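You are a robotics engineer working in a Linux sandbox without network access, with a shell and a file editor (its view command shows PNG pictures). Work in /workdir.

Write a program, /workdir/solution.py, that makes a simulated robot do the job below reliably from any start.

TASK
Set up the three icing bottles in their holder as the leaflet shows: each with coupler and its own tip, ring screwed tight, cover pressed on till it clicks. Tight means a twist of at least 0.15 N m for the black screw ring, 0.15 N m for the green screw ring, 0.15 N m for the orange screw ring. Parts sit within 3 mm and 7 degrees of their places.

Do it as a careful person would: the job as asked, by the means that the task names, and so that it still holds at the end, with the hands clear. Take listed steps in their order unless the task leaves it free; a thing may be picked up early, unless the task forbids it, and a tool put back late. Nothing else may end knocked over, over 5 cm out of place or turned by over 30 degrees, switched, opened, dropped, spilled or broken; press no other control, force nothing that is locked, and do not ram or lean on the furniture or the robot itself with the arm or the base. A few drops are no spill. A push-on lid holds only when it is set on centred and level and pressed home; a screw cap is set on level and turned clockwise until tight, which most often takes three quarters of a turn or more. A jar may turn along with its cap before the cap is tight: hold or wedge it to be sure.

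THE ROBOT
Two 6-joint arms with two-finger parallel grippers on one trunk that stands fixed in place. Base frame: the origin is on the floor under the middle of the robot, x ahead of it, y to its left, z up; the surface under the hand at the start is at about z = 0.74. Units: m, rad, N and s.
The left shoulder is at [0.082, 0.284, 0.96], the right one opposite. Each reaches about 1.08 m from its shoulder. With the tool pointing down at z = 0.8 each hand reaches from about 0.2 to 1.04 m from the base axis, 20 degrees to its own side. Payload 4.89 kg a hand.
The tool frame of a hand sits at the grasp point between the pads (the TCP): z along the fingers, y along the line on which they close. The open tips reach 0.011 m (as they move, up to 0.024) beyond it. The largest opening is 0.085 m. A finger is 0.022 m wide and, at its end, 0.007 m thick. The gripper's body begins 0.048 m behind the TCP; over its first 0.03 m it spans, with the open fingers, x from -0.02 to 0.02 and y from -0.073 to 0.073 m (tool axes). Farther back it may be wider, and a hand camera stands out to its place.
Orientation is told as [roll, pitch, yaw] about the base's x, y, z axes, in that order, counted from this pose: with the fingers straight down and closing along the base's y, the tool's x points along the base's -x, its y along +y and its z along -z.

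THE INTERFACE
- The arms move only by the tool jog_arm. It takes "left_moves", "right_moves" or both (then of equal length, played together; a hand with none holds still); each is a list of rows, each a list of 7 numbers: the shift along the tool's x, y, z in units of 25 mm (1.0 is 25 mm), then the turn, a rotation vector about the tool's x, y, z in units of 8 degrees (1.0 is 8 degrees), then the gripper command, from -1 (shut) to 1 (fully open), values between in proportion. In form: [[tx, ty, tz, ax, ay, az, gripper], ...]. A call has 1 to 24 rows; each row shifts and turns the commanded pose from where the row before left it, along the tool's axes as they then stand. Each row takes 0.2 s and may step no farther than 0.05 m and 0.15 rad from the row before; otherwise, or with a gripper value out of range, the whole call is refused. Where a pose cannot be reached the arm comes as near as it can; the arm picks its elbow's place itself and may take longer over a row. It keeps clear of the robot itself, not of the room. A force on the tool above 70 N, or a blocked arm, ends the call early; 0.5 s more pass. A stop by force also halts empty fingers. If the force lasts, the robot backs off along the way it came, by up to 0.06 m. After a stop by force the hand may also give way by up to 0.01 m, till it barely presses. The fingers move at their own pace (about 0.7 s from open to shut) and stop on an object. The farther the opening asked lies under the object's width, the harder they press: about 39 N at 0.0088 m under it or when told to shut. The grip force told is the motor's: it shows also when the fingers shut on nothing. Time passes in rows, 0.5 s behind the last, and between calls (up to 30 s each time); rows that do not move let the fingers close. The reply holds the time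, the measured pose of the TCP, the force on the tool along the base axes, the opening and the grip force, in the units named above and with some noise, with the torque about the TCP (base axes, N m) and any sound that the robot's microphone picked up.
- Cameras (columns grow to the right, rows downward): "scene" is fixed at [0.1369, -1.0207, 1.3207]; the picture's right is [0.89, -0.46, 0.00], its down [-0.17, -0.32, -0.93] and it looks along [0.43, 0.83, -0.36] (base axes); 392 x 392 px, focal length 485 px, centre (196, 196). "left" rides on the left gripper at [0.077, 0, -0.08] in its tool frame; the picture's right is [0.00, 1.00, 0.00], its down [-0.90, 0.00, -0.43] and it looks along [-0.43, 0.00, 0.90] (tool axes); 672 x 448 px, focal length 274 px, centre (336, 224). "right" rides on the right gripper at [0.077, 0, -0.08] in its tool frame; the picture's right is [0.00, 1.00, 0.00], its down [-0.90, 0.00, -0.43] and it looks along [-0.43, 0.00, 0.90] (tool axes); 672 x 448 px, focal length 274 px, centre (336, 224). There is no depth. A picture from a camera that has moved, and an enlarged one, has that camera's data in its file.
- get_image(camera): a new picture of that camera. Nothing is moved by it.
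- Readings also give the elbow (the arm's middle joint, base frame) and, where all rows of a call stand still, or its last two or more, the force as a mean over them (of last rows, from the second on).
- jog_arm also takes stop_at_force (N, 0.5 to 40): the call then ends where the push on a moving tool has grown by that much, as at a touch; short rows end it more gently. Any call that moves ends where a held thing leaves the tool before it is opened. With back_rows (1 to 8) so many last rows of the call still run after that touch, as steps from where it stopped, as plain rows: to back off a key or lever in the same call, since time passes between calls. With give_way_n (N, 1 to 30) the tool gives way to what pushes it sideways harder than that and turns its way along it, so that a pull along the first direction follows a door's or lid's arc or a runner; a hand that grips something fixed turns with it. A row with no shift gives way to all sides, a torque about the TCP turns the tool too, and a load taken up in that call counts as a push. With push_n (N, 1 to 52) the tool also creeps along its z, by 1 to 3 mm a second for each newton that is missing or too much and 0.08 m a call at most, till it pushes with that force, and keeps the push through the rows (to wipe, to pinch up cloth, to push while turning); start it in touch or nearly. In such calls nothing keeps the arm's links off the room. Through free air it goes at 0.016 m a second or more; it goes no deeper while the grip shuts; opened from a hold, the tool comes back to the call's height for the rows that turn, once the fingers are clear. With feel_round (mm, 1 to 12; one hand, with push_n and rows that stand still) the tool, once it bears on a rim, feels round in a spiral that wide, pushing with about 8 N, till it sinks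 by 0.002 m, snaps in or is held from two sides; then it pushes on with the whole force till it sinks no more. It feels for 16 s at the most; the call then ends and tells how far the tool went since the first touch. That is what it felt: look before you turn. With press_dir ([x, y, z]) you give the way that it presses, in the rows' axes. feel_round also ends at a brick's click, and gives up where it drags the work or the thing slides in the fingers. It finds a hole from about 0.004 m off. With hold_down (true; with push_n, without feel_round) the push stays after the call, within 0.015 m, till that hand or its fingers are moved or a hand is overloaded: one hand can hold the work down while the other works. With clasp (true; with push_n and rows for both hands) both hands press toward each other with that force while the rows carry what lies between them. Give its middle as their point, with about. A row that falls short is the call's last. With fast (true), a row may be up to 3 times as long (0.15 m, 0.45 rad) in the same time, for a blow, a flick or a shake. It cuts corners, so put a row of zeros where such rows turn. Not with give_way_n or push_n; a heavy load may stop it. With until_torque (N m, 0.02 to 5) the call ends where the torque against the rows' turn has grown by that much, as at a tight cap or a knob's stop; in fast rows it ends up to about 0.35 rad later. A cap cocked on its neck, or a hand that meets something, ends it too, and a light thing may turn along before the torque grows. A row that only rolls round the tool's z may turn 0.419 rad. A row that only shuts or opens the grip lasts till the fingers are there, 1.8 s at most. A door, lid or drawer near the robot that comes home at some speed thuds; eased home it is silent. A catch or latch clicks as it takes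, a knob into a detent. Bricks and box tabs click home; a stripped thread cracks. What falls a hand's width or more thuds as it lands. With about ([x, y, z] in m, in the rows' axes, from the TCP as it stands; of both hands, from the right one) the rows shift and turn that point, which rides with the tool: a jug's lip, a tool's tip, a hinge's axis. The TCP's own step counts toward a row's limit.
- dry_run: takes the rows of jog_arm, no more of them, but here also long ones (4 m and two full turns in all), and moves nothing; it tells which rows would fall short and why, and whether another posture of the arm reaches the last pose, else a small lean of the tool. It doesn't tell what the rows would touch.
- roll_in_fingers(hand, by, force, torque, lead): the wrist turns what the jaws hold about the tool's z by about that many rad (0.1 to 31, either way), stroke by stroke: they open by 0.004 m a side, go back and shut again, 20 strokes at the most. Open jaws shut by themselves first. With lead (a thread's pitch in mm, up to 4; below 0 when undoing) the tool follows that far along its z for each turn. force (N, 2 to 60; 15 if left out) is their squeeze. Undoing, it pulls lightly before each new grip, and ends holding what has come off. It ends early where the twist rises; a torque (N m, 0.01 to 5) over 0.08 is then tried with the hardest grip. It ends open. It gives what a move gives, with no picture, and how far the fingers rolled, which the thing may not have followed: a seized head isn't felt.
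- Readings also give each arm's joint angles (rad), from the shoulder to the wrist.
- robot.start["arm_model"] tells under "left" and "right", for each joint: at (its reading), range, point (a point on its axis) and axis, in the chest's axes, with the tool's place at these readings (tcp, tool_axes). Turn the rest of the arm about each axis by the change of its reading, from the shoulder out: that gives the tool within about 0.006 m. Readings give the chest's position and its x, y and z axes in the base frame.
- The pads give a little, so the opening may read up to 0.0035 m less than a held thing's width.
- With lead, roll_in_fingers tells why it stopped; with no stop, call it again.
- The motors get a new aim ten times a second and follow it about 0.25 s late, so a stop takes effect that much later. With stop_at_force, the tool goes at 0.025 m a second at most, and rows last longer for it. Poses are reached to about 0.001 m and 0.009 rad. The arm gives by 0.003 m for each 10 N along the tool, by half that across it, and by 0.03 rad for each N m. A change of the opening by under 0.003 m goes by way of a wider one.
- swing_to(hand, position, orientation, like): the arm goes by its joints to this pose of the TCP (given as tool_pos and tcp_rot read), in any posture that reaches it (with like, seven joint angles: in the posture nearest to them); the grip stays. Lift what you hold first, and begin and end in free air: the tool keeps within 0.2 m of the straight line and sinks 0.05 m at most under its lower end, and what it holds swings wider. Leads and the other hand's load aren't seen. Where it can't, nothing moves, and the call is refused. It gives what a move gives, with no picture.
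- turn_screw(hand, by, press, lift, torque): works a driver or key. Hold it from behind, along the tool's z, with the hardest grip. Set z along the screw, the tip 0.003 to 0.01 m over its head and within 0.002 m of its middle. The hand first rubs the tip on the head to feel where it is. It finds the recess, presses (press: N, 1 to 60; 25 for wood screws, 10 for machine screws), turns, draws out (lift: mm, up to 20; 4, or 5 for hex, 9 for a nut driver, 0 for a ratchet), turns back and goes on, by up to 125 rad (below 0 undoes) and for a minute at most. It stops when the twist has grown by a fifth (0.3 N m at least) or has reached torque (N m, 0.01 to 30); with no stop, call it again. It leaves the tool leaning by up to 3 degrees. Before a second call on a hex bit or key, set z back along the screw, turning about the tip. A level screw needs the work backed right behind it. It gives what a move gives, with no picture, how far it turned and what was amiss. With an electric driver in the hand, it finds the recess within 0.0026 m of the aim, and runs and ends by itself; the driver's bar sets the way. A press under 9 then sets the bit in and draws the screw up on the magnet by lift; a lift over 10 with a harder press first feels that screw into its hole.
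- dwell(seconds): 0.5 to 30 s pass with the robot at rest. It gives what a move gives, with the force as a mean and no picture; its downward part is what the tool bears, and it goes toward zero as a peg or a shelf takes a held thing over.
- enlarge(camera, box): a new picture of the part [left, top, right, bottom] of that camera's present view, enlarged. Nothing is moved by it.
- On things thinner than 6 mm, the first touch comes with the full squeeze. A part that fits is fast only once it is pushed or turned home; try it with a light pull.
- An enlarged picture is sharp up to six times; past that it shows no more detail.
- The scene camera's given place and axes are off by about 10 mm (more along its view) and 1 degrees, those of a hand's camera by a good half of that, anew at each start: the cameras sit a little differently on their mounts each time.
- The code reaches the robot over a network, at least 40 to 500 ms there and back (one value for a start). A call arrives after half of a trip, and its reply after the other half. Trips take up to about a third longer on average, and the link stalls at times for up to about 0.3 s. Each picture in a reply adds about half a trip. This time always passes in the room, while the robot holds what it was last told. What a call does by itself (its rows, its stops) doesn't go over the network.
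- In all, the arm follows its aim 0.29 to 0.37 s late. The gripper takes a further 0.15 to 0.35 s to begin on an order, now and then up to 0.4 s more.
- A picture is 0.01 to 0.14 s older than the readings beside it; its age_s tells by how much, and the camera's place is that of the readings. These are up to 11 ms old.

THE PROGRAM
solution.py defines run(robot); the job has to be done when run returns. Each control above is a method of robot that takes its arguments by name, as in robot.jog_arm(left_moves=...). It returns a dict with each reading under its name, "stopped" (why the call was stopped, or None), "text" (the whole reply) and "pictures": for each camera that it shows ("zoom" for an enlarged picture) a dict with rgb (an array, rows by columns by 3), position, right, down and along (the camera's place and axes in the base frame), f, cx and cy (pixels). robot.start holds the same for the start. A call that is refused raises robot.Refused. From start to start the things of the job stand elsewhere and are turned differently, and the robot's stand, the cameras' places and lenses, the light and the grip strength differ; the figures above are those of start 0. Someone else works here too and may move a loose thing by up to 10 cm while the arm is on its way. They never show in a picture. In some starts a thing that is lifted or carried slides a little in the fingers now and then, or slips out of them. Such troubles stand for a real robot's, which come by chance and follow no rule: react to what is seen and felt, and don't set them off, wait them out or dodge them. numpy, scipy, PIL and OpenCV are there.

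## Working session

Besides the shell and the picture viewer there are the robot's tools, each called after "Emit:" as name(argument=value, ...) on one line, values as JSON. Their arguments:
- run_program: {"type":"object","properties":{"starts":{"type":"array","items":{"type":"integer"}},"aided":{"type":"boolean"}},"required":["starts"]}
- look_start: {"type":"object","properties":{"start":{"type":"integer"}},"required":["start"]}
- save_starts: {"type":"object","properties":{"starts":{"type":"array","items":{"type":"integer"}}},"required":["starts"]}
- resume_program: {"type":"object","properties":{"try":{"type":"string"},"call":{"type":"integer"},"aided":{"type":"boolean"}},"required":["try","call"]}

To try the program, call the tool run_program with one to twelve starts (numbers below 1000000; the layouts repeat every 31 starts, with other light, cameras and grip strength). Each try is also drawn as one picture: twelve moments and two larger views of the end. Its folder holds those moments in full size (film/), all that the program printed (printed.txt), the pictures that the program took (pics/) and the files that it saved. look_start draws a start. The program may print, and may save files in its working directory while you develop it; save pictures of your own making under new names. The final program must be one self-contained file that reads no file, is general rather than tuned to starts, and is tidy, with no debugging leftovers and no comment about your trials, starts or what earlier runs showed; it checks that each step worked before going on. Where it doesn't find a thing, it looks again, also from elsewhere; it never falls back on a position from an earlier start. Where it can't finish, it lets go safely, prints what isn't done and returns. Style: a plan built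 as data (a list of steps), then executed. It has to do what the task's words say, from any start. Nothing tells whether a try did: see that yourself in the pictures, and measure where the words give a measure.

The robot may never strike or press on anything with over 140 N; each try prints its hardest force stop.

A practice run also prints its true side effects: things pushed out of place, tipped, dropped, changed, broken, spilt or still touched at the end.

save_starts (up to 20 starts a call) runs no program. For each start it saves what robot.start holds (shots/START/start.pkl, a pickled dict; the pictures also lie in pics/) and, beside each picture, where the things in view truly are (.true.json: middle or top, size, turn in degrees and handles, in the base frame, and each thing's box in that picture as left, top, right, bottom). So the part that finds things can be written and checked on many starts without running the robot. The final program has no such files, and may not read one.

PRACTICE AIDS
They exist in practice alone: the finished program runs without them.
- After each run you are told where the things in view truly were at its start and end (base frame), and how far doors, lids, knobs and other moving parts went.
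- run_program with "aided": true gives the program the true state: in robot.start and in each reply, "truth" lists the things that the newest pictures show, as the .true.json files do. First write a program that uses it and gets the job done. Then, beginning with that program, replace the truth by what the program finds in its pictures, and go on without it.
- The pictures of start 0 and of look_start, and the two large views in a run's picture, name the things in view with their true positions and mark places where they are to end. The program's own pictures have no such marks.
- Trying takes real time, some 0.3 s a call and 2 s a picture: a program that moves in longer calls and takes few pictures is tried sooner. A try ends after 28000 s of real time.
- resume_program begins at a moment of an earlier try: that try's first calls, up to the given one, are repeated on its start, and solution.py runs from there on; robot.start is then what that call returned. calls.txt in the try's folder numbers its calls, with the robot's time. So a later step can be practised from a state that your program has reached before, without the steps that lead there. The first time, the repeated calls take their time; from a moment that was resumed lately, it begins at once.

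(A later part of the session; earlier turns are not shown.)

```bash
cd /workdir && cat src/e_plan.py
```

```text
# ---------------------------------------------------------------- planning moves and grasps

CRUISING_Z = 0.885
RELEASE_PLAY = 0.016


def box_edges(low, high, spacing=4 * MM):
    pairs = itertools.combinations(box_corners(low, high), 2)
    return np.vstack([np.linspace(a, b, int(length(b - a) / spacing) + 2)
                      for a, b in pairs if np.count_nonzero(a - b) == 1])


def link_points(line):
    return np.vstack([np.linspace(a, b, 8) for a, b in zip(line, line[1:])])


def cheapest(options, extra_cost):
    """Of (cost, option) pairs, the option with the least cost plus extra cost, or None."""
    best, least = None, np.inf
    for cost, option in sorted(options, key=lambda pair: pair[0]):
        if cost >= least:
            break
        cost += extra_cost(option)
        if cost < least:
            best, least = option, cost
    return best


def crowding(gap):
    """The cost of passing things with so small a gap."""
    return 6 * np.exp(-gap / (2 * MM)) if gap > 0.3 * MM else np.inf


class Room:
    """What one arm has to keep clear of."""
    LINK_RADIUS = 0.06
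    FAR = 0.03

    def __init__(self, scene, arm, without=None):
        self.scene, self.arm = scene, arm
        holder, (leaflet, low, high) = scene.boxes()
        self.boxes = [holder, (leaflet, low - 0.1 * UP, high)]
        board = scene.board + box_edges(np.r_[-BOARD_HALF, -0.006], np.r_[BOARD_HALF, 0])
        self.things = np.vstack(
            [frame.world(box_edges(low, high)) for frame, low, high in self.boxes]
            + [part.pose.world(part.shape.skin) for part in scene.parts
               if part.pose and part is not without])
        self.points = np.vstack([self.things, board])
        self.other_hand = parking(-arm.side).p + np.outer(np.linspace(0, 0.35, 8), UP)
        self.body = np.array([[0.0, -0.1], [0.08, -0.33]]) * [1, arm.side]

    def headroom(self, tool, opening):
        corners = tool.world(hand_corners(opening))
        return (corners[:, 2] - self.scene.floor(corners)).min()

    def gap(self, tool, opening):
        """The least distance from the hand and the arm to anything; negative if out of reach."""
        posture = self.arm.posture(tool)
        if not posture or self.headroom(tool, opening) < 1.2 * MM:
            return -1
        corners, boxes, links = hand_corners(opening), hand_boxes(opening), link_points(posture[1])
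        local = tool.local(self.points)
        local = local[(local[:, 2] < 0.025 + self.FAR) & (length(local[:, :2]) < 0.105 + self.FAR)]
        gaps = [box_distance(local[:, None], boxes[:, 0], boxes[:, 1]).min(initial=self.FAR),
                length(links[:, None] - self.points[::40]).min() - self.LINK_RADIUS - 0.01,
                links[:, 2].min() - BOARD_Z - self.LINK_RADIUS,
                length(np.vstack([links, tool.p])[:, None] - self.other_hand).min() - 0.2,
                length(links[:, None, :2] - self.body).min() - 0.27,
                box_distance(tool.local(links[:8, None]), boxes[:-2, 0], boxes[:-2, 1]).min() - 0.06]
        for frame, low, high in self.boxes:
            gaps += [box_distance(frame.local(tool.world(corners)), low, high).min(),
                     box_distance(frame.local(links), low, high).min() - self.LINK_RADIUS]
        return min(gaps)

    def travel_gap(self, tool):
        """The same for the hand as it is now, with its load."""
        gap = self.gap(tool, self.arm.asked_opening)
        if self.arm.load:
            local = (tool @ self.arm.hold).local(self.points)
            gap = min(gap, box_distance(local, *self.arm.load.shape.bounds).min())
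        return gap

    def within_reach(self, tool):
        """The pose, drawn toward the middle of the arm's range as far as needed."""
        middle = np.r_[0.55, 0.15 * self.arm.side, tool.p[2]]
        nearer = (tool.shifted(t * (middle - tool.p)) for t in np.linspace(0, 1, 50))
        return next(filter(self.arm.posture, nearer), tool)

    def viewpoint(self, target, distance, yaw, pitch):
        """A free pose in which the camera faces a target, leaning back if it is far; or None."""
        for lean in np.arange(0, 0.9, 0.08):
            axes = rot_y(-lean) @ tool_axes(yaw, pitch)
            place = target - axes @ CAMERA_MOUNT.world(distance * UP)
            tool = Pose(np.r_[place[:2], max(place[2], CRUISING_Z)], axes)
            if self.travel_gap(tool) > 0.015:
                return tool
        return None

    def route(self, goal):
        """The corners of a clear way to a pose: up as far as needed, across and down."""
        start = self.arm.pose
        margin = min(0.015, 0.8 * self.travel_gap(goal))
        lowest = CRUISING_Z + (self.arm.load.shape.radius if self.arm.load else 0)
        heights = max(start.p[2], goal.p[2], lowest) + np.arange(0, 0.25, 0.03)
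        for detour, z in itertools.product((False, True), heights if margin > 0 else ()):
            up, across = (self.within_reach(Pose(np.r_[pose.p[:2], z], pose.R))
                          for pose in (start, goal))
            middle = [Pose(np.r_[0.55, 0.15 * self.arm.side, z], DOWN)] if detour else []
            corners = [up, *middle, across, goal]
            if all(self.travel_gap(pose) > margin for a, b in zip(corners, corners[1:])
                   for pose in self.arm.line(a, b, 0.015)):
                return corners
        return None


def parking(side):
    return Pose(np.array([0.36, 0.58 * side, 1.10]), DOWN)


def wrist_cost(tool):
    """A small preference for having the camera on the side away from the robot."""
    return 0.15 * (1 + tool.R[0, 0])


def serves(arm, pocket):
    """Whether an arm can work straight down over a pocket."""
    return all(arm.posture(Pose(pocket.p + height * UP, DOWN)) for height in (0.06, 0.22))


def spun_like(shape, pose, model):
    """The same part in the same place, its frame spun about the axis to be like a model's."""
    turn = pose.R.T @ model.R
    spin = np.arctan2(turn[1, 0] - turn[0, 1], turn[0, 0] + turn[1, 1])
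    return pose @ level_pose(0, 0, 0, spin - wrap(spin, np.pi / 2) if shape.square else spin)


def hold_pitch(hold):
    """The tool's pitch at which a held part stands upright."""
    return np.arctan2(hold.axis[0], -hold.axis[2])


def centred(part, hold):
    """A part's pose in the tool frame once the pads have closed on it and squared it up."""
    tilt = rot(np.cross(hold.axis, unit(hold.axis * [1, 0, 1])))
    waist = Pose(part.kind.waists[0] * UP, np.eye(3))
    return Pose((hold @ waist).p * [1, 0, 1], tilt @ hold.R) @ waist.inverse()


def held_width(part, hold):
    """The gap between the pads; a square part is wider across its corners."""
    extra = 2 * part.shape.flat(0) * (abs(unit(hold.R[1, :2])).sum() - 1)
    return round(part.kind.width + extra, 4)


def way_down(part, hold):
    """How to put a held part on a flat surface, upright if possible: cost, pitch, TCP height."""
    upright, points = hold_pitch(hold), hold.world(part.shape.points)
    corners = hand_corners(held_width(part, hold))
    ways = [(np.inf, 0, 0)]
    for rest, lean in itertools.product(part.shape.rests[:-1], (0, 0.12, 0.24)):
        pitch = upright - np.sign(upright) * (rest + lean)
        up = tool_axes(0, pitch)[2]
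        foot = -(points @ up).min()
        drop = max(0.3 * MM, 1.6 * MM - (corners @ up).min() - foot)
        if drop < 11 * MM and abs(pitch) < 1.2:
            cost = 3 * (rest > 0) + 3 * rest + 5 * lean + 0.2 * drop / MM + 0.5 * pitch ** 2
            ways.append((cost, pitch, foot + drop))
    return min(ways)


@dataclass(frozen=True)
class Grasp:
    arm: Arm
    tool: Pose
    width: float
    opening: float
    direct: bool = False

    def likeness(self, tool):
        """1 for a tool that is turned as in this grasp, falling to 0 for one that is not."""
        return np.exp(6 * (np.vdot(self.tool.R, tool.R) - 3))

    def above(self, height):
        """The pose from which the fingers come down along the part's sides."""
        closing = self.tool.R[:, 1]
        return self.tool.shifted(height * unit(UP - closing[2] * closing))


def waist_grip(kind, waist, bite, axes=DOWN, aside=0.0):
    """The tool's pose in a part's frame when the pads hold its waist."""
    return Pose(waist * UP - axes @ [aside, 0, tip_reach(kind.width) - bite], axes)


def grips(part):
    """Tool poses in the part's frame that close on its waist: cost, whether straight, pose."""
    kind = part.kind
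    for spin, pitch, waist, bite, aside in itertools.product(
            (0, np.pi / 4) if part.shape.square else (0,), np.radians(np.arange(-175, 181, 5)),
            kind.waists, (kind.bite, 0.55 * kind.bite), np.array([0, -2.5, 2.5, -5, 5]) * MM):
        tool = waist_grip(kind, waist, bite, tool_axes(spin, pitch), aside)
        cost = 0.12 * abs(aside) / MM + 0.8 * (bite < kind.bite) + 0.3 * kind.waists.index(waist)
        yield cost + 3 * spin, spin == pitch == 0, tool


def plan_grasp(scene, arms, part):
    """The best grasp: one that can set the part in place, else one to stand it up or pass it on.

    Grasps like those that were tried before count as worse.
    """
    shape, axis = part.shape, part.pose.axis
    model = rot_z(np.arctan2(axis[1], axis[0])) @ rot_y(part.pose.tilt)
    pose = spun_like(shape, part.pose, Pose(0 * UP, model if abs(axis[2]) < 0.995 else np.eye(3)))
    frames = [pose @ level_pose(0, 0, 0, spin)
              for spin in np.radians(np.arange(0, 360, 90 if shape.square else 15))]
    frames = [frame for frame in frames if abs(frame.R[2, 1]) < (0.75 if shape.square else 0.3)]
    rooms = {arm: Room(scene, arm, without=part) for arm in arms}
    serving = [arm for arm in arms if serves(arm, scene.pocket(part.slot))]
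    options = []
    for cost, straight, grip in grips(part):
        width = held_width(part, grip.inverse())
        widest = max(width, 2 * shape.bounds[1][0])
        detour = 4 + way_down(part, grip.inverse())[0]
        for frame in frames:
            tool = frame @ grip
            if tool.axis[2] > -0.4:
                continue
            awkward = wrist_cost(tool) + 1 + tool.axis[2] + abs(tool.R[2, 1])
            for arm, (play, tight) in itertools.product(arms, ((0.016, 0), (0.007, 0.8))):
                direct = straight and arm in serving
                across = 1.5 * max(0, 0.1 - arm.side * tool.p[1])
                stale = sum(2 * old.likeness(tool) for old in part.grasps if old.arm is arm)
                options.append((cost + awkward + tight + across + stale + (0 if direct else detour),
                                Grasp(arm, tool, width, widest + play, direct)))

    def closeness(grasp):
        room = rooms[grasp.arm]
        gap = room.gap(grasp.tool, grasp.opening)
        if gap <= 0 or room.headroom(grasp.tool, grasp.width) < 1.2 * MM:
            return np.inf
        return crowding(min(gap, *(room.gap(grasp.above(h), grasp.opening) for h in (0.02, 0.06))))

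    return cheapest(options, closeness)


def plan_seating(scene, arm, part, hold, askew=0 * UP):
    """The tool pose that holds a part in its place, closing along askew if that is given."""
    room = Room(scene, arm, without=part)
    yaws = np.radians(np.arange(0, 360, 90 if part.shape.square else 10))
    tools = [scene.seat(part) @ level_pose(0, 0, 0, yaw) @ hold.inverse() for yaw in yaws]

    def closeness(tool):
        return crowding(min(room.gap(tool.shifted(h * UP), part.kind.width + RELEASE_PLAY)
                            for h in (0.01, 0.05)))

    return cheapest([(wrist_cost(tool) + 1 - abs(askew @ tool.R[:, 1]), tool) for tool in tools],
                    closeness)


def plan_set_down(scene, arm, takers):
    """The tool pose that puts the held part on a free spot of the board within a taker's reach."""
    part, room = arm.load, Room(scene, arm)
    cost, pitch, height = way_down(part, arm.hold)
    middle = arm.hold.world(part.shape.middle)
    spots = scene.board + lattice(*(np.arange(0.045 - half, half - 0.044, 0.02)
                                    for half in BOARD_HALF), [0]).reshape(-1, 3)
    options = []
    for spot in spots:
        space = length((room.things - spot)[:, :2]).min() - part.shape.radius
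        if space < 0.012 or not any(serves(taker, Pose(spot, DOWN)) for taker in takers):
            continue
        remote = (length((spot - arm.pose.p)[:2]) + length(spot - scene.pocket(part.slot).p)
                  + 3 * length(spot[:2] - [0.6, 0]) + 40 * max(0, 0.07 - space))
        for yaw in np.radians(np.arange(0, 360, 20)):
            axes = tool_axes(yaw, pitch)
            tool = Pose(np.r_[(spot - axes @ middle)[:2], spot[2] + height], axes)
            options.append((cost + remote + 0.1 * length(turn_of(axes.T @ arm.pose.R)), tool))

    def closeness(tool):
        opening = held_width(part, arm.hold) + RELEASE_PLAY
        return crowding(min(room.gap(tool.shifted(h * UP), opening) for h in (0, 0.07)) / 3)

    return cheapest(options, closeness)


def plan_holder_shift(scene, arms):
    """The shortest clear shift of the holder that brings all its pockets within reach."""
    loose = np.vstack([part.pose.world(part.shape.skin) for part in scene.loose_parts()])

    def blocked(shift):
        served = all(any(serves(arm, scene.pocket(slot).shifted(0.75 * shift)) for arm in arms)
                     for slot in SLOTS)
        clear = all(HOLDER.borders(scene.holder.shifted(t * shift).local(loose))[0].max() < -3 * MM
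                    for t in (0.3, 0.6, 1))
        return 0 if served and clear else np.inf

    return cheapest([(far, far * rot_z(way)[:, 0]) for far in np.arange(0.02, 0.15, 0.005)
                     for way in np.radians(np.arange(120, 241, 10))], blocked)


def plan_holder_grasp(scene, arms):
    """A grasp of a bridge between two pockets."""
    rooms = {arm: Room(scene, arm) for arm in arms}
    options = []
    for arm, side, yaw, pitch in itertools.product(arms, (-0.5, 0.5), np.radians([-90, 90]),
                                                   np.linspace(-0.5, 0.5, 11)):
        axes = tool_axes(yaw, pitch)
        tips = np.array([side * HOLDER.PITCH, 0, -0.012])
        tool = scene.holder @ Pose(tips - tip_reach(HOLDER.BRIDGE) * axes[:, 2], axes)
        options.append((abs(pitch) + wrist_cost(tool), Grasp(arm, tool, HOLDER.BRIDGE, 0.05)))

    def closeness(grasp):
        room = rooms[grasp.arm]
        return crowding(min(room.gap(grasp.above(h), grasp.opening) for h in (0.03, 0.07)))

    return cheapest(options, closeness)
```

```bash
cd /workdir && cat src/f_job.py; cat tail.py
```

```text
# ---------------------------------------------------------------- looking

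def need(result, complaint):
    """Passes a result on, unless it tells of a failure."""
    if result is None or isinstance(result, (bool, np.bool_)) and not result:
        raise Trouble(complaint)
    return result


class Looker:
    """Moves the arms through free air, one at a time, and keeps the scene up to date."""
    GLANCES = ((0.52, 0.35, 0.15), (0.52, 0.05, 0.15), (0.68, 0.10, 0.10))    # x, y, pitch
    ROUND = ((0.30, 1.5, 0.1), (0.22, 1.3, 0.6), (0.22, 0, 0), (0.30, 0, 0.65),
             (0.22, -1.3, 0.6), (0.30, -1.5, 0.1))                            # distance, yaw, pitch
    OVERVIEW, CLOSE_UP = (0.29, 0, 0.28), (0.20, 0, 0.05)

    def __init__(self, robot, scene):
        self.robot, self.scene = robot, scene
        self.arms = [Arm(robot, name) for name in ("left", "right")]

    def arm_near(self, point):
        return min((arm for arm in self.arms if arm.side * point[1] > -0.2),
                   key=lambda arm: length(arm.pose.p - point))

    def travel(self, arm, goal):
        corners = need(Room(self.scene, arm).route(goal), "the arm has no clear way")
        need(arm.move(*corners), "the arm was stopped on its way")

    def park(self, arm):
        if length(arm.pose.p - parking(arm.side).p) > 0.02:
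            self.travel(arm, parking(arm.side))

    def go(self, arm, goal):
        self.park(next(other for other in self.arms if other is not arm))
        self.travel(arm, goal)

    def picture(self, arm, part=None):
        """A view from where the hand is, enlarged round a part if one is given."""
        if part:
            lens = self.robot.start["pictures"][arm.name]
            x, y, z = (arm.pose @ arm.mount).local(part.centre)
            half = (part.shape.radius + 0.022) * np.array([1.5, 1])
            box = np.array([[x, y] - half, [x, y] + half]) * lens["f"] / z + [lens["cx"], lens["cy"]]
            box = np.clip(box, 0, lens["rgb"].shape[1::-1]).astype(int).ravel().tolist()
            picture = self.robot.enlarge(camera=arm.name, box=box)["pictures"]["zoom"]
        else:
            picture = self.robot.get_image(camera=arm.name)["pictures"][arm.name]
        view = View(picture, arm.pose, arm.mount, arm.opening)
        if arm.load and not (part and part.name == arm.load.name):
            arm.carried().hide_in(view)
        return view

    def visit(self, arm, stops, part=None):
        """Views from those stops (target, distance, yaw, pitch) that the empty hand can reach."""
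        arm.asked_opening = FULL_OPENING
        room, views = Room(self.scene, arm), []
        for tool in filter(None, (room.viewpoint(*stop) for stop in stops)):
            self.go(arm, tool)
            views.append(self.picture(arm, part))
        return views

    def glance(self, arm):
        """Views from high above everything, taken before anything is known."""
        views = []
        for x, y, pitch in self.GLANCES:
            tool = Pose(np.array([x, arm.side * y, 1.12]), tool_axes(0, pitch))
            need(arm.move(tool), "the arm was stopped on its way")
            views.append(self.picture(arm))
            views[-1].place(arm.mount, margin=0.008)
        need(arm.move(parking(arm.side)), "the arm was stopped on its way")
        return views

    def sweep(self, arm):
        """Views of the arm's half of the table."""
        rows = ((0.08, (-0.13, 0.02, 0.17)), (0.25, (0.17, 0.02, -0.13)), (0.42, (-0.13, 0.02, 0.17)))
        return self.visit(arm, [(self.scene.board + [x, arm.side * y, 0], *self.OVERVIEW)
                                for y, row in rows for x in row])

    def survey(self):
        """Finds the board, the leaflet, the holder and the parts, and calibrates the cameras."""
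        scene = self.scene
        for arm in self.arms:
            high = Pose(np.r_[arm.pose.p[:2], max(arm.pose.p[2], 1.0)], arm.pose.R)
            need(arm.move(high, parking(arm.side)), "the arm was stopped on its way")
        glances = [self.glance(arm) for arm in self.arms]
        views = sum(glances, [])
        scene.spot_fixtures(views, spot_holder(views))
        views = []
        for arm, own in zip(self.arms, glances):
            middle = scene.holder.p - HOLDER.HEIGHT / 2 * UP
            own += self.visit(arm, [(middle, distance, arm.side * yaw, pitch)
                                    for distance, yaw, pitch in self.ROUND]) + self.sweep(arm)
            arm.mount, scene.holder = calibrate(own, scene.holder)
            need(agreement(HOLDER, scene.holder, own)[0] > scene.SURE, "the holder is not clear")
            views += own
        scene.spot_fixtures(views, scene.holder)
        scene.find(scene.parts, views)

    def look_around(self, spot):
        """Views of the surroundings of a spot."""
        shifts = 0.07 * np.array([[-1, 1, 0], [1, 1, 0], [0, 0, 0], [1, -1, 0], [-1, -1, 0]])
        return self.visit(self.arm_near(spot), [(np.r_[spot[:2], BOARD_Z] + shift, *self.OVERVIEW)
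                                                for shift in shifts])

    def inspect(self, arm, part):
        """Measures a part from two sides; tells whether it is about where it was thought to be."""
        views = self.visit(arm, [(part.centre + [0, side * arm.side * 0.055, 0], *self.CLOSE_UP)
                                 for side in (1, -1)], part)
        return len(views) > 0 and self.scene.track(part, views)

    def search_near(self, spot):
        """Seeks the loose parts anew that were last seen near a spot."""
        near = [part for part in self.scene.loose_parts() if length((part.centre - spot)[:2]) < 0.11]
        self.scene.find(near, self.look_around(spot))

    def locate(self, part):
        """Measures a part closely; if it is gone, seeks it nearby and then everywhere."""
        def confirmed():
            return part.pose is not None and self.inspect(self.arm_near(part.centre), part)

        if confirmed():
            return
        if part.pose:
            self.search_near(part.centre)
            if confirmed():
                return
        views = [view for arm in self.arms for view in self.sweep(arm)]
        self.scene.find([other for other in self.scene.parts if not other.seated], views)
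        need(confirmed(), f"the {part.name} is not to be seen")

    def check_holder(self, arm):
        """Measures the holder from where the hand is; if it is gone, seeks it."""
        scene = self.scene
        if scene.track_holder([self.picture(arm)], scene.holder):
            return
        room, views = Room(scene, arm), []
        for x, y in ((0.06, 0.1), (0.06, -0.1), (-0.06, -0.1), (-0.06, 0.1), (0, 0)):
            tool = room.viewpoint(scene.holder.p + [x, y, 0], 0.38, 0, 0.28)
            self.go(arm, need(tool, "there is no view of the holder"))
            views.append(self.picture(arm))
        need(scene.track_holder(views, orient_holder(views, spot_holder(views))),
             "the holder is not to be seen")


# ---------------------------------------------------------------- handling

class Worker(Looker):
    """The steps of the job; each checks its result and raises Trouble if it did not work."""
    HOVER, SQUEEZE = 0.05, 0.006
    TOUCH_FORCE, SEATING_FORCE, SNAP_FORCE = 8, 4, 12
    PROBES = 1.1 * MM * np.array([[0, 0], [1, 0], [-1, 0], [0, 1], [0, -1], [0, 0]])
    TORQUE, LEAD = 0.23, 2.5

    def lower(self, arm, *poses, tolerance=MM):
        """Comes to the last pose gently and precisely; tells whether nothing was in the way."""
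        if not arm.move(*poses, stop_at_force=self.TOUCH_FORCE):
            return False
        arm.settle(poses[-1], tolerance)
        return True

    def take_hold(self, grasp):
        """Comes down from above a grasp and closes; backs off if the thing is not felt there."""
        arm = grasp.arm
        if self.lower(arm, grasp.above(self.HOVER), grasp.tool):
            arm.grip(grasp.width - self.SQUEEZE)
            if arm.holds(grasp.width):
                return True
            arm.grip(grasp.opening)
        arm.move(grasp.above(self.HOVER))
        return False

    def release(self, arm):
        """Opens the fingers and rises clear of what they held."""
        if arm.load:
            arm.load.pose, arm.load = arm.carried().pose, None
        arm.grip(arm.opening + RELEASE_PLAY)
        arm.move(arm.pose.shifted(self.HOVER * UP), step=0.02)

    def check_hold(self, arm):
        """Measures how the load sits in the fingers."""
        part, tool = arm.carried(), arm.pose
        need(arm.holds(held_width(part, arm.hold)), f"the {part.name} has slipped")
        pose = self.scene.track_held(part, self.picture(arm, part), tool)
        arm.hold = tool.inverse() @ need(pose, f"the {part.name} has slipped")

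    def pick(self, part):
        """Takes a part up; gives the grasp, or None if the fingers have no room."""
        scene = self.scene
        self.locate(part)
        grasp = plan_grasp(scene, self.arms, part)
        if not grasp:
            return None
        arm = grasp.arm
        arm.asked_opening = grasp.opening
        self.go(arm, grasp.above(self.HOVER))
        need(scene.still_there(part, self.picture(arm, part)), f"the {part.name} has moved")
        part.grasps.append(grasp)
        if not self.take_hold(grasp):
            self.search_near(part.centre)
            raise Trouble(f"the fingers missed the {part.name}")
        arm.load, arm.hold, part.pose = part, centred(part, arm.pose.inverse() @ part.pose), None
        need(arm.move(grasp.above(self.HOVER), step=0.02), f"the {part.name} did not come up")
        return grasp

    def put_down(self, arm):
        """Puts the load on a free spot, upright if it can be, within reach of its pocket's arm."""
        scene, part = self.scene, arm.load
        takers = self.serving(part.slot) or self.arms
        tool = need(plan_set_down(scene, arm, takers), "there is no free spot")
        self.go(arm, tool.shifted(self.HOVER * UP))
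        arm.move(tool, stop_at_force=self.SEATING_FORCE)
        self.release(arm)

    def is_home(self, part):
        """Whether a part went all the way down or, if it is a cover, has clicked."""
        return self.robot.clicked() if part.kind.name == "cover" else part.pressed

    def work_in(self, arm, part, tool):
        """Presses a held part home, trying a little to each side if it catches."""
        for probe in self.PROBES:
            aim = tool.shifted(np.r_[probe, part.kind.entry + 3 * MM])
            if not self.is_home(part) and self.lower(arm, aim, tolerance=0.3 * MM):
                arm.press(self.SEATING_FORCE)
                part.pressed = arm.pose.p[2] - tool.p[2] < part.kind.short
                if part.pressed and not self.is_home(part):
                    arm.press(self.SNAP_FORCE)
        return self.is_home(part)

    def insert(self, arm):
        """Lowers the load into its place; tells whether it went down all the way."""
        scene, part, kind = self.scene, arm.load, arm.load.kind
        tool = need(plan_seating(scene, arm, part, arm.hold), "the hand has no room at the holder")
        self.go(arm, tool.shifted((kind.entry + self.HOVER) * UP))
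        self.check_holder(arm)
        if length((scene.seat(part).p - arm.carried().pose.p)[:2]) > 0.015:
            return False
        if guide := scene.guide(part):
            need(scene.track(guide, [self.picture(arm, guide)]), f"the {guide.name} is not clear")
        self.check_hold(arm)
        tool = spun_like(part.shape, scene.seat(part), arm.carried().pose) @ arm.hold.inverse()
        return arm.move(tool.shifted((kind.entry + 0.04) * UP)) and self.work_in(arm, part, tool)

    def bring(self, part):
        """Carries a part to its place or, if it cannot go there yet, to a better spot."""
        grasp = self.pick(part) or self.pick(self.scene.neighbour(part))
        arm = need(grasp, f"the fingers have no room at the {part.name}").arm
        for _ in range(2 if grasp.direct and arm.load is part else 0):
            if self.insert(arm):
                break
        if self.scene.near_place(arm.carried()):
            self.release(arm)
        else:
            self.put_down(arm)

    def reach_over(self, part, askew=0 * UP):
        """Holds the open fingers over a part's place; gives the grasp that would hold it there."""
        scene, kind, before = self.scene, part.kind, self.scene.seat(part)
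        arm = need(min(self.serving(part.slot), key=lambda arm: length(arm.pose.p - before.p),
                       default=None), "the holder is out of reach")
        hold = waist_grip(kind, kind.waists[0], kind.bite).inverse()
        tool = need(plan_seating(scene, arm, part, hold, askew), "the hand has no room")
        arm.asked_opening = kind.width + RELEASE_PLAY
        self.go(arm, tool.shifted((kind.entry + self.HOVER) * UP))
        self.check_holder(arm)
        need(length(scene.seat(part).p - before.p) < 1.5 * MM, "the holder has moved")
        return Grasp(arm, tool, kind.width, arm.asked_opening)

    def reseat(self, part):
        """Closes on a part that sits askew in its place, which centres it, and sets it in anew."""
        off = part.centre - self.scene.seat(part).world(part.shape.middle)
        grasp = self.reach_over(part, unit(off * [1, 1, 0]))
        if self.take_hold(replace(grasp, tool=grasp.tool.shifted(max(off[2], 3 * MM) * UP))):
            self.work_in(grasp.arm, part, grasp.tool.shifted(max(3 * MM - off[2], 0) * UP))
            self.release(grasp.arm)

    def fit(self, part):
        """Looks and acts in turn until a part is seen in its place."""
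        for _ in range(6):
            self.fetch_holder()
            self.locate(part)
            if self.is_home(part) and self.scene.confirm(part):
                self.robot.sounds = ""
                return
            part.pressed = False
            if self.scene.near_place(part):
                self.reseat(part)
            else:
                self.bring(part)
            if self.is_home(part):
                part.pose = spun_like(part.shape, self.scene.seat(part), part.pose)
        raise Trouble(f"the {part.name} is not in its place yet")

    def serving(self, slot):
        return [arm for arm in self.arms if serves(arm, self.scene.pocket(slot))]

    def fetch_holder(self):
        """Draws the holder nearer if a pocket is beyond the arms' reach."""
        scene = self.scene
        if all(map(self.serving, SLOTS)):
            return
        shift = need(plan_holder_shift(scene, self.arms), "the holder has no room to come nearer")
        grasp = need(plan_holder_grasp(scene, self.arms), "the holder is out of reach")
        arm, before = grasp.arm, scene.holder
        arm.asked_opening = grasp.opening
        self.go(arm, Room(scene, arm).within_reach(grasp.above(0.1)))
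        self.check_holder(arm)
        need(length(scene.holder.p - before.p) < 2 * MM, "the holder has moved")
        need(self.take_hold(grasp), "the fingers missed the holder")
        arm.move(grasp.tool.shifted(shift), stop_at_force=20)
        scene.move_holder(scene.holder.shifted((arm.pose.p - grasp.tool.p) * [1, 1, 0]))
        self.release(arm)
        self.go(arm, grasp.above(0.1).shifted(shift))
        self.check_holder(arm)

    def tighten(self, ring):
        """Screws a ring down until the wrist feels the torque; the pocket holds the bottle."""
        grasp = self.reach_over(ring)
        arm = grasp.arm
        tool = Pose(np.r_[ring.pose.p[:2], grasp.tool.p[2] - THREAD_TRAVEL / 2], grasp.tool.R)
        need(self.lower(arm, tool.shifted(self.HOVER * UP)), "the hand has no room")
        tight = any(self.lower(arm, tool) and arm.roll(8, self.TORQUE, self.LEAD) for _ in range(5))
        arm.grip(grasp.opening)
        arm.move(arm.pose.shifted(self.HOVER * UP))
        need(tight, f"the {ring.name} does not get tight")
        ring.pose = self.scene.seat(ring, THREAD_TRAVEL)
        need(self.inspect(arm, ring) and self.scene.confirm(ring, THREAD_TRAVEL),
             f"the {ring.name} has not gone down its thread")

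    def let_go(self):
        """Leaves no load in a hand: puts it down, or notes that it has fallen."""
        for arm in self.arms:
            if arm.load and arm.read("gripper_force") > 3:
                self.put_down(arm)
            elif part := arm.load:
                self.release(arm)
                part.pose = level_pose(*part.centre[:2], self.scene.floor(part.centre))

    def clear_hands(self):
        self.let_go()
        for arm in self.arms:
            self.park(arm)


# ---------------------------------------------------------------- the plan

@dataclass(frozen=True)
class Step:
    words: str
    action: callable
    parts: tuple = ()
    attempts: int = 6


def make_plan(scene):
    """The leaflet's steps in their order."""
    plan = [Step("find the holder and the parts", Worker.survey, attempts=3)]
    for kind, slot in itertools.product(KINDS, SLOTS):
        part = scene.part(kind, slot)
        plan.append(Step(f"fit the {part.name}", Worker.fit, (part,)))
        if kind == "ring":
            plan.append(Step(f"screw the {part.name} tight", Worker.tighten, (part,)))
    return plan


LAST_STEP = Step("take the hands away", Worker.clear_hands, attempts=3)


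def execute(worker, step):
    """Tries a step until it works; tells whether it did."""
    for _ in range(step.attempts):
        try:
            worker.let_go()
            step.action(worker, *step.parts)
            return True
        except (Trouble, worker.robot.Refused) as trouble:
            print(f"{step.words}: {trouble}")
    return False


def run(robot):
    worker = Worker(Listener(robot), Scene(all_parts()))
    undone = list(itertools.dropwhile(lambda step: execute(worker, step), make_plan(worker.scene)))
    if not execute(worker, LAST_STEP):
        undone.append(LAST_STEP)
    for step in undone:
        print(f"Not done: {step.words}")
    if not undone:
        print("All three bottles are set up.")


# ======== development tail
import sys, time, pickle, traceback
_run = run
def _f(a, k=1e3, n=1): return str(np.round(np.asarray(a, float) * k, n).tolist()).replace(', ', ' ')
def _P(p): return 'None' if p is None else f'{_f(p.p)} t{np.degrees(p.tilt):.1f}'
def _t(p): return p and (p.p, p.R)
class Spy:
    def __init__(s, r): s.r, s.start, s.Refused, s.n, s.pic, s.t, s.truth, s.t0 = r, r.start, r.Refused, 0, 0, 0, [], time.time()
    def __getattr__(s, name):
        def call(**k):
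            s.n += 1
            rep = getattr(s.r, name)(**k); s.t = rep.get('time_s', s.t)
            if rep.get('pictures'): s.pic += 1; s.truth = rep.get('truth', [])
            h = k.get('hand') or ('left' if 'left_moves' in k else 'right')
            opt = {a: b for a, b in k.items() if a in ('stop_at_force', 'push_n', 'feel_round', 'by')}
            if name in ('jog_arm', 'swing_to', 'roll_in_fingers'):
                line = f"{name} {h[0]} {opt} {_f(rep[h+'_tool_pos'])} F{_f(rep[h+'_force'],1)} M{_f(rep[h+'_moment'],1,2)} w{rep[h+'_opening']*1e3:.1f} {rep.get('fingers rolled','')} {rep.get('heard') or ''} {rep['stopped'] or ''}"
                if name == 'swing_to': line += ' err' + _f(np.array(rep[h+'_tool_pos']) - k['position'])
                L('!' if rep['stopped'] or rep.get('heard') else '-' if 'push_n' in k or 'by' in k else '.', line)
            elif rep.get('heard'): L('!', name, rep['heard'])
            return rep
        return call
def L(tag, *a): print(tag, f'c{SPY.n} p{SPY.pic} {SPY.t:.0f}s', *a)
def tru(c):
    T = sorted(SPY.truth, key=lambda t: length(t['centre'] - c))[:1]
    return ''.join(f" TRUE {t['name'][:12]} {_f(t['centre']-c)} t{t['tilt']}" for t in T)
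def wrapm(owner, name, after, before=None):
    g = globals(); f = getattr(owner, name) if owner else g[name]
    def w(*a, **k):
        b = before and before(*a, **k); r = f(*a, **k); after(r, b, *a, **k); return r
    setattr(owner, name, w) if owner else g.__setitem__(name, w)
Q = []; META = []
def _q():
    s = ' '.join(f'{q:.2f}' for q in Q[:2]) + (f' max{max(Q[2:]):.2f}' if Q[2:] else ''); Q.clear(); return s
def state(w):
    sc = w.scene
    return dict(board=sc.board, leaflet=_t(sc.leaflet), holder=_t(sc.holder), parts=[(_t(p.pose), p.seated) for p in sc.parts],
                arms=[(_t(a.mount), a.load and a.load.name, _t(a.hold), _t(a.pose), a.asked_opening) for a in w.arms])
def _pic(v, b, w, arm, part=None):
    with open('meta.pkl', 'ab') as f: pickle.dump(dict(pic=SPY.pic, call=SPY.n, hand=arm.name, tool=_t(v.tool), w=v.opening, f=v.f, c=v.centre + .5, part=part and part.name, state=state(w), truth=SPY.truth), f)
wrapm(Looker, 'picture', _pic)
wrapm(Scene, 'judge', lambda r, b, *a: Q.append(r.quality))
wrapm(Worker, 'reseat', lambda *a: 0, lambda w, p: print('reseat', p.name))
_pre = lambda s, p, *a: (Q.clear(), p.pose)[1]
wrapm(Scene, 'track', lambda r, b, s, p, v: L('t', 'track', p.name[:13], r, len(v), _q(), _P(p.pose), 'd' + _f(p.pose.p - b.p), ('seat' + _f(p.pose.p - s.seat(p).p)) if p.seated else '', tru(p.centre)), _pre)
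wrapm(Scene, 'still_there', lambda r, b, s, p, v: L('t', 'still', r, _q(), tru(p.centre)), _pre)
wrapm(Scene, 'track_held', lambda r, b, s, p, v, t: L('t', 'held', p.name[:13], _q(), r and f'd{_f((r.world(p.shape.middle) - p.centre) @ t.R, n=2)} ax{_f(r.axis @ t.R, 57.3)}', tru(r.world(p.shape.middle) if r else p.centre)), _pre)
AG = [0]
wrapm(None, 'agreement', lambda r, b, *a: AG.__setitem__(0, r))
wrapm(Scene, 'track_holder', lambda r, b, s, *a: L('t', 'holder', r, _f(AG[0], 1, 2), _f(s.holder.p - b.p, n=2), f'{np.degrees(wrap(s.holder.yaw - b.yaw)):.2f}'), lambda s, *a: s.holder)
wrapm(Scene, 'find', lambda r, b, s, ps, v: L('t', 'find', len(v), f'{time.process_time()-b:.0f}cpu', [(p.name[:13], _P(p.pose)) for p in ps if len(ps) < 6 or not p.pose or p.pose.tilt > .1]), lambda *a: time.process_time())
wrapm(None, 'calibrate', lambda r, b, v, h: L('t', 'cal', len(v), _f(r[0].p), _f(r[1].p), f'{np.degrees(r[1].yaw):.2f}', _f(agreement(HOLDER, r[1], v), 1, 2)))
wrapm(None, 'plan_grasp', lambda g, b, s, a, p: L('g', 'grasp', p.name[:13], g and f'{g.arm.name} direct={g.direct} lean{180-np.degrees(g.tool.tilt):.0f} hold{np.degrees(hold_pitch(g.tool.inverse() @ p.pose)):.0f} open{g.opening*1e3:.0f} {_f(g.tool.p)}'))
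def _step(w, st):
    L('#', st.words, f'real {time.time()-SPY.t0:.0f} cpu {time.process_time():.0f}')
    with open('steps.pkl', 'ab') as f: pickle.dump(dict(call=SPY.n, words=st.words, state=state(w)), f)
wrapm(None, 'execute', lambda *a: 0, _step)
def run(robot):
    global SPY
    out = sys.stdout; sys.stdout = open('o.txt', 'w', buffering=1); SPY = Spy(robot)
    try: _run(SPY)
    except Exception: traceback.print_exc(file=sys.stdout)
    L('#', 'end', f'real {time.time()-SPY.t0:.0f}'); sys.stdout = out
def restore(robot, run, call, file='steps'):
    _p = lambda t: t and Pose(*t)
    with open(f'/workdir/runs/{run}/{file}.pkl', 'rb') as f:
        while (e := pickle.load(f))['call'] != call: pass
    st = e['state']; sc = Scene(all_parts())
    robot.start = dict(pickle.load(open(f"/workdir/shots/{int(run.split('start')[1]) % 31}/start.pkl", 'rb')), **{k: v for k, v in robot.start.items() if k != 'pictures'})
    w = Worker(Listener(robot), sc); sc.board, sc.leaflet, sc.holder = st['board'], _p(st['leaflet']), _p(st['holder'])
    for p, (q, se) in zip(sc.parts, st['parts']): p.pose, p.seated, p.pressed = _p(q), se, se
    for a, (m, l, h, aim, o) in zip(w.arms, st['arms']):
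        a.mount, a.hold, a.asked_opening = _p(m), _p(h), o; a.load = l and next(p for p in sc.parts if p.name == l)
    return w
def go_on(w, first, last=None):
    plan = make_plan(w.scene); i = [s.words for s in plan].index(first); j = [s.words for s in plan].index(last or first)
    for s in plan[i:j + 1]: print('RESULT', s.words, execute(w, s))
```

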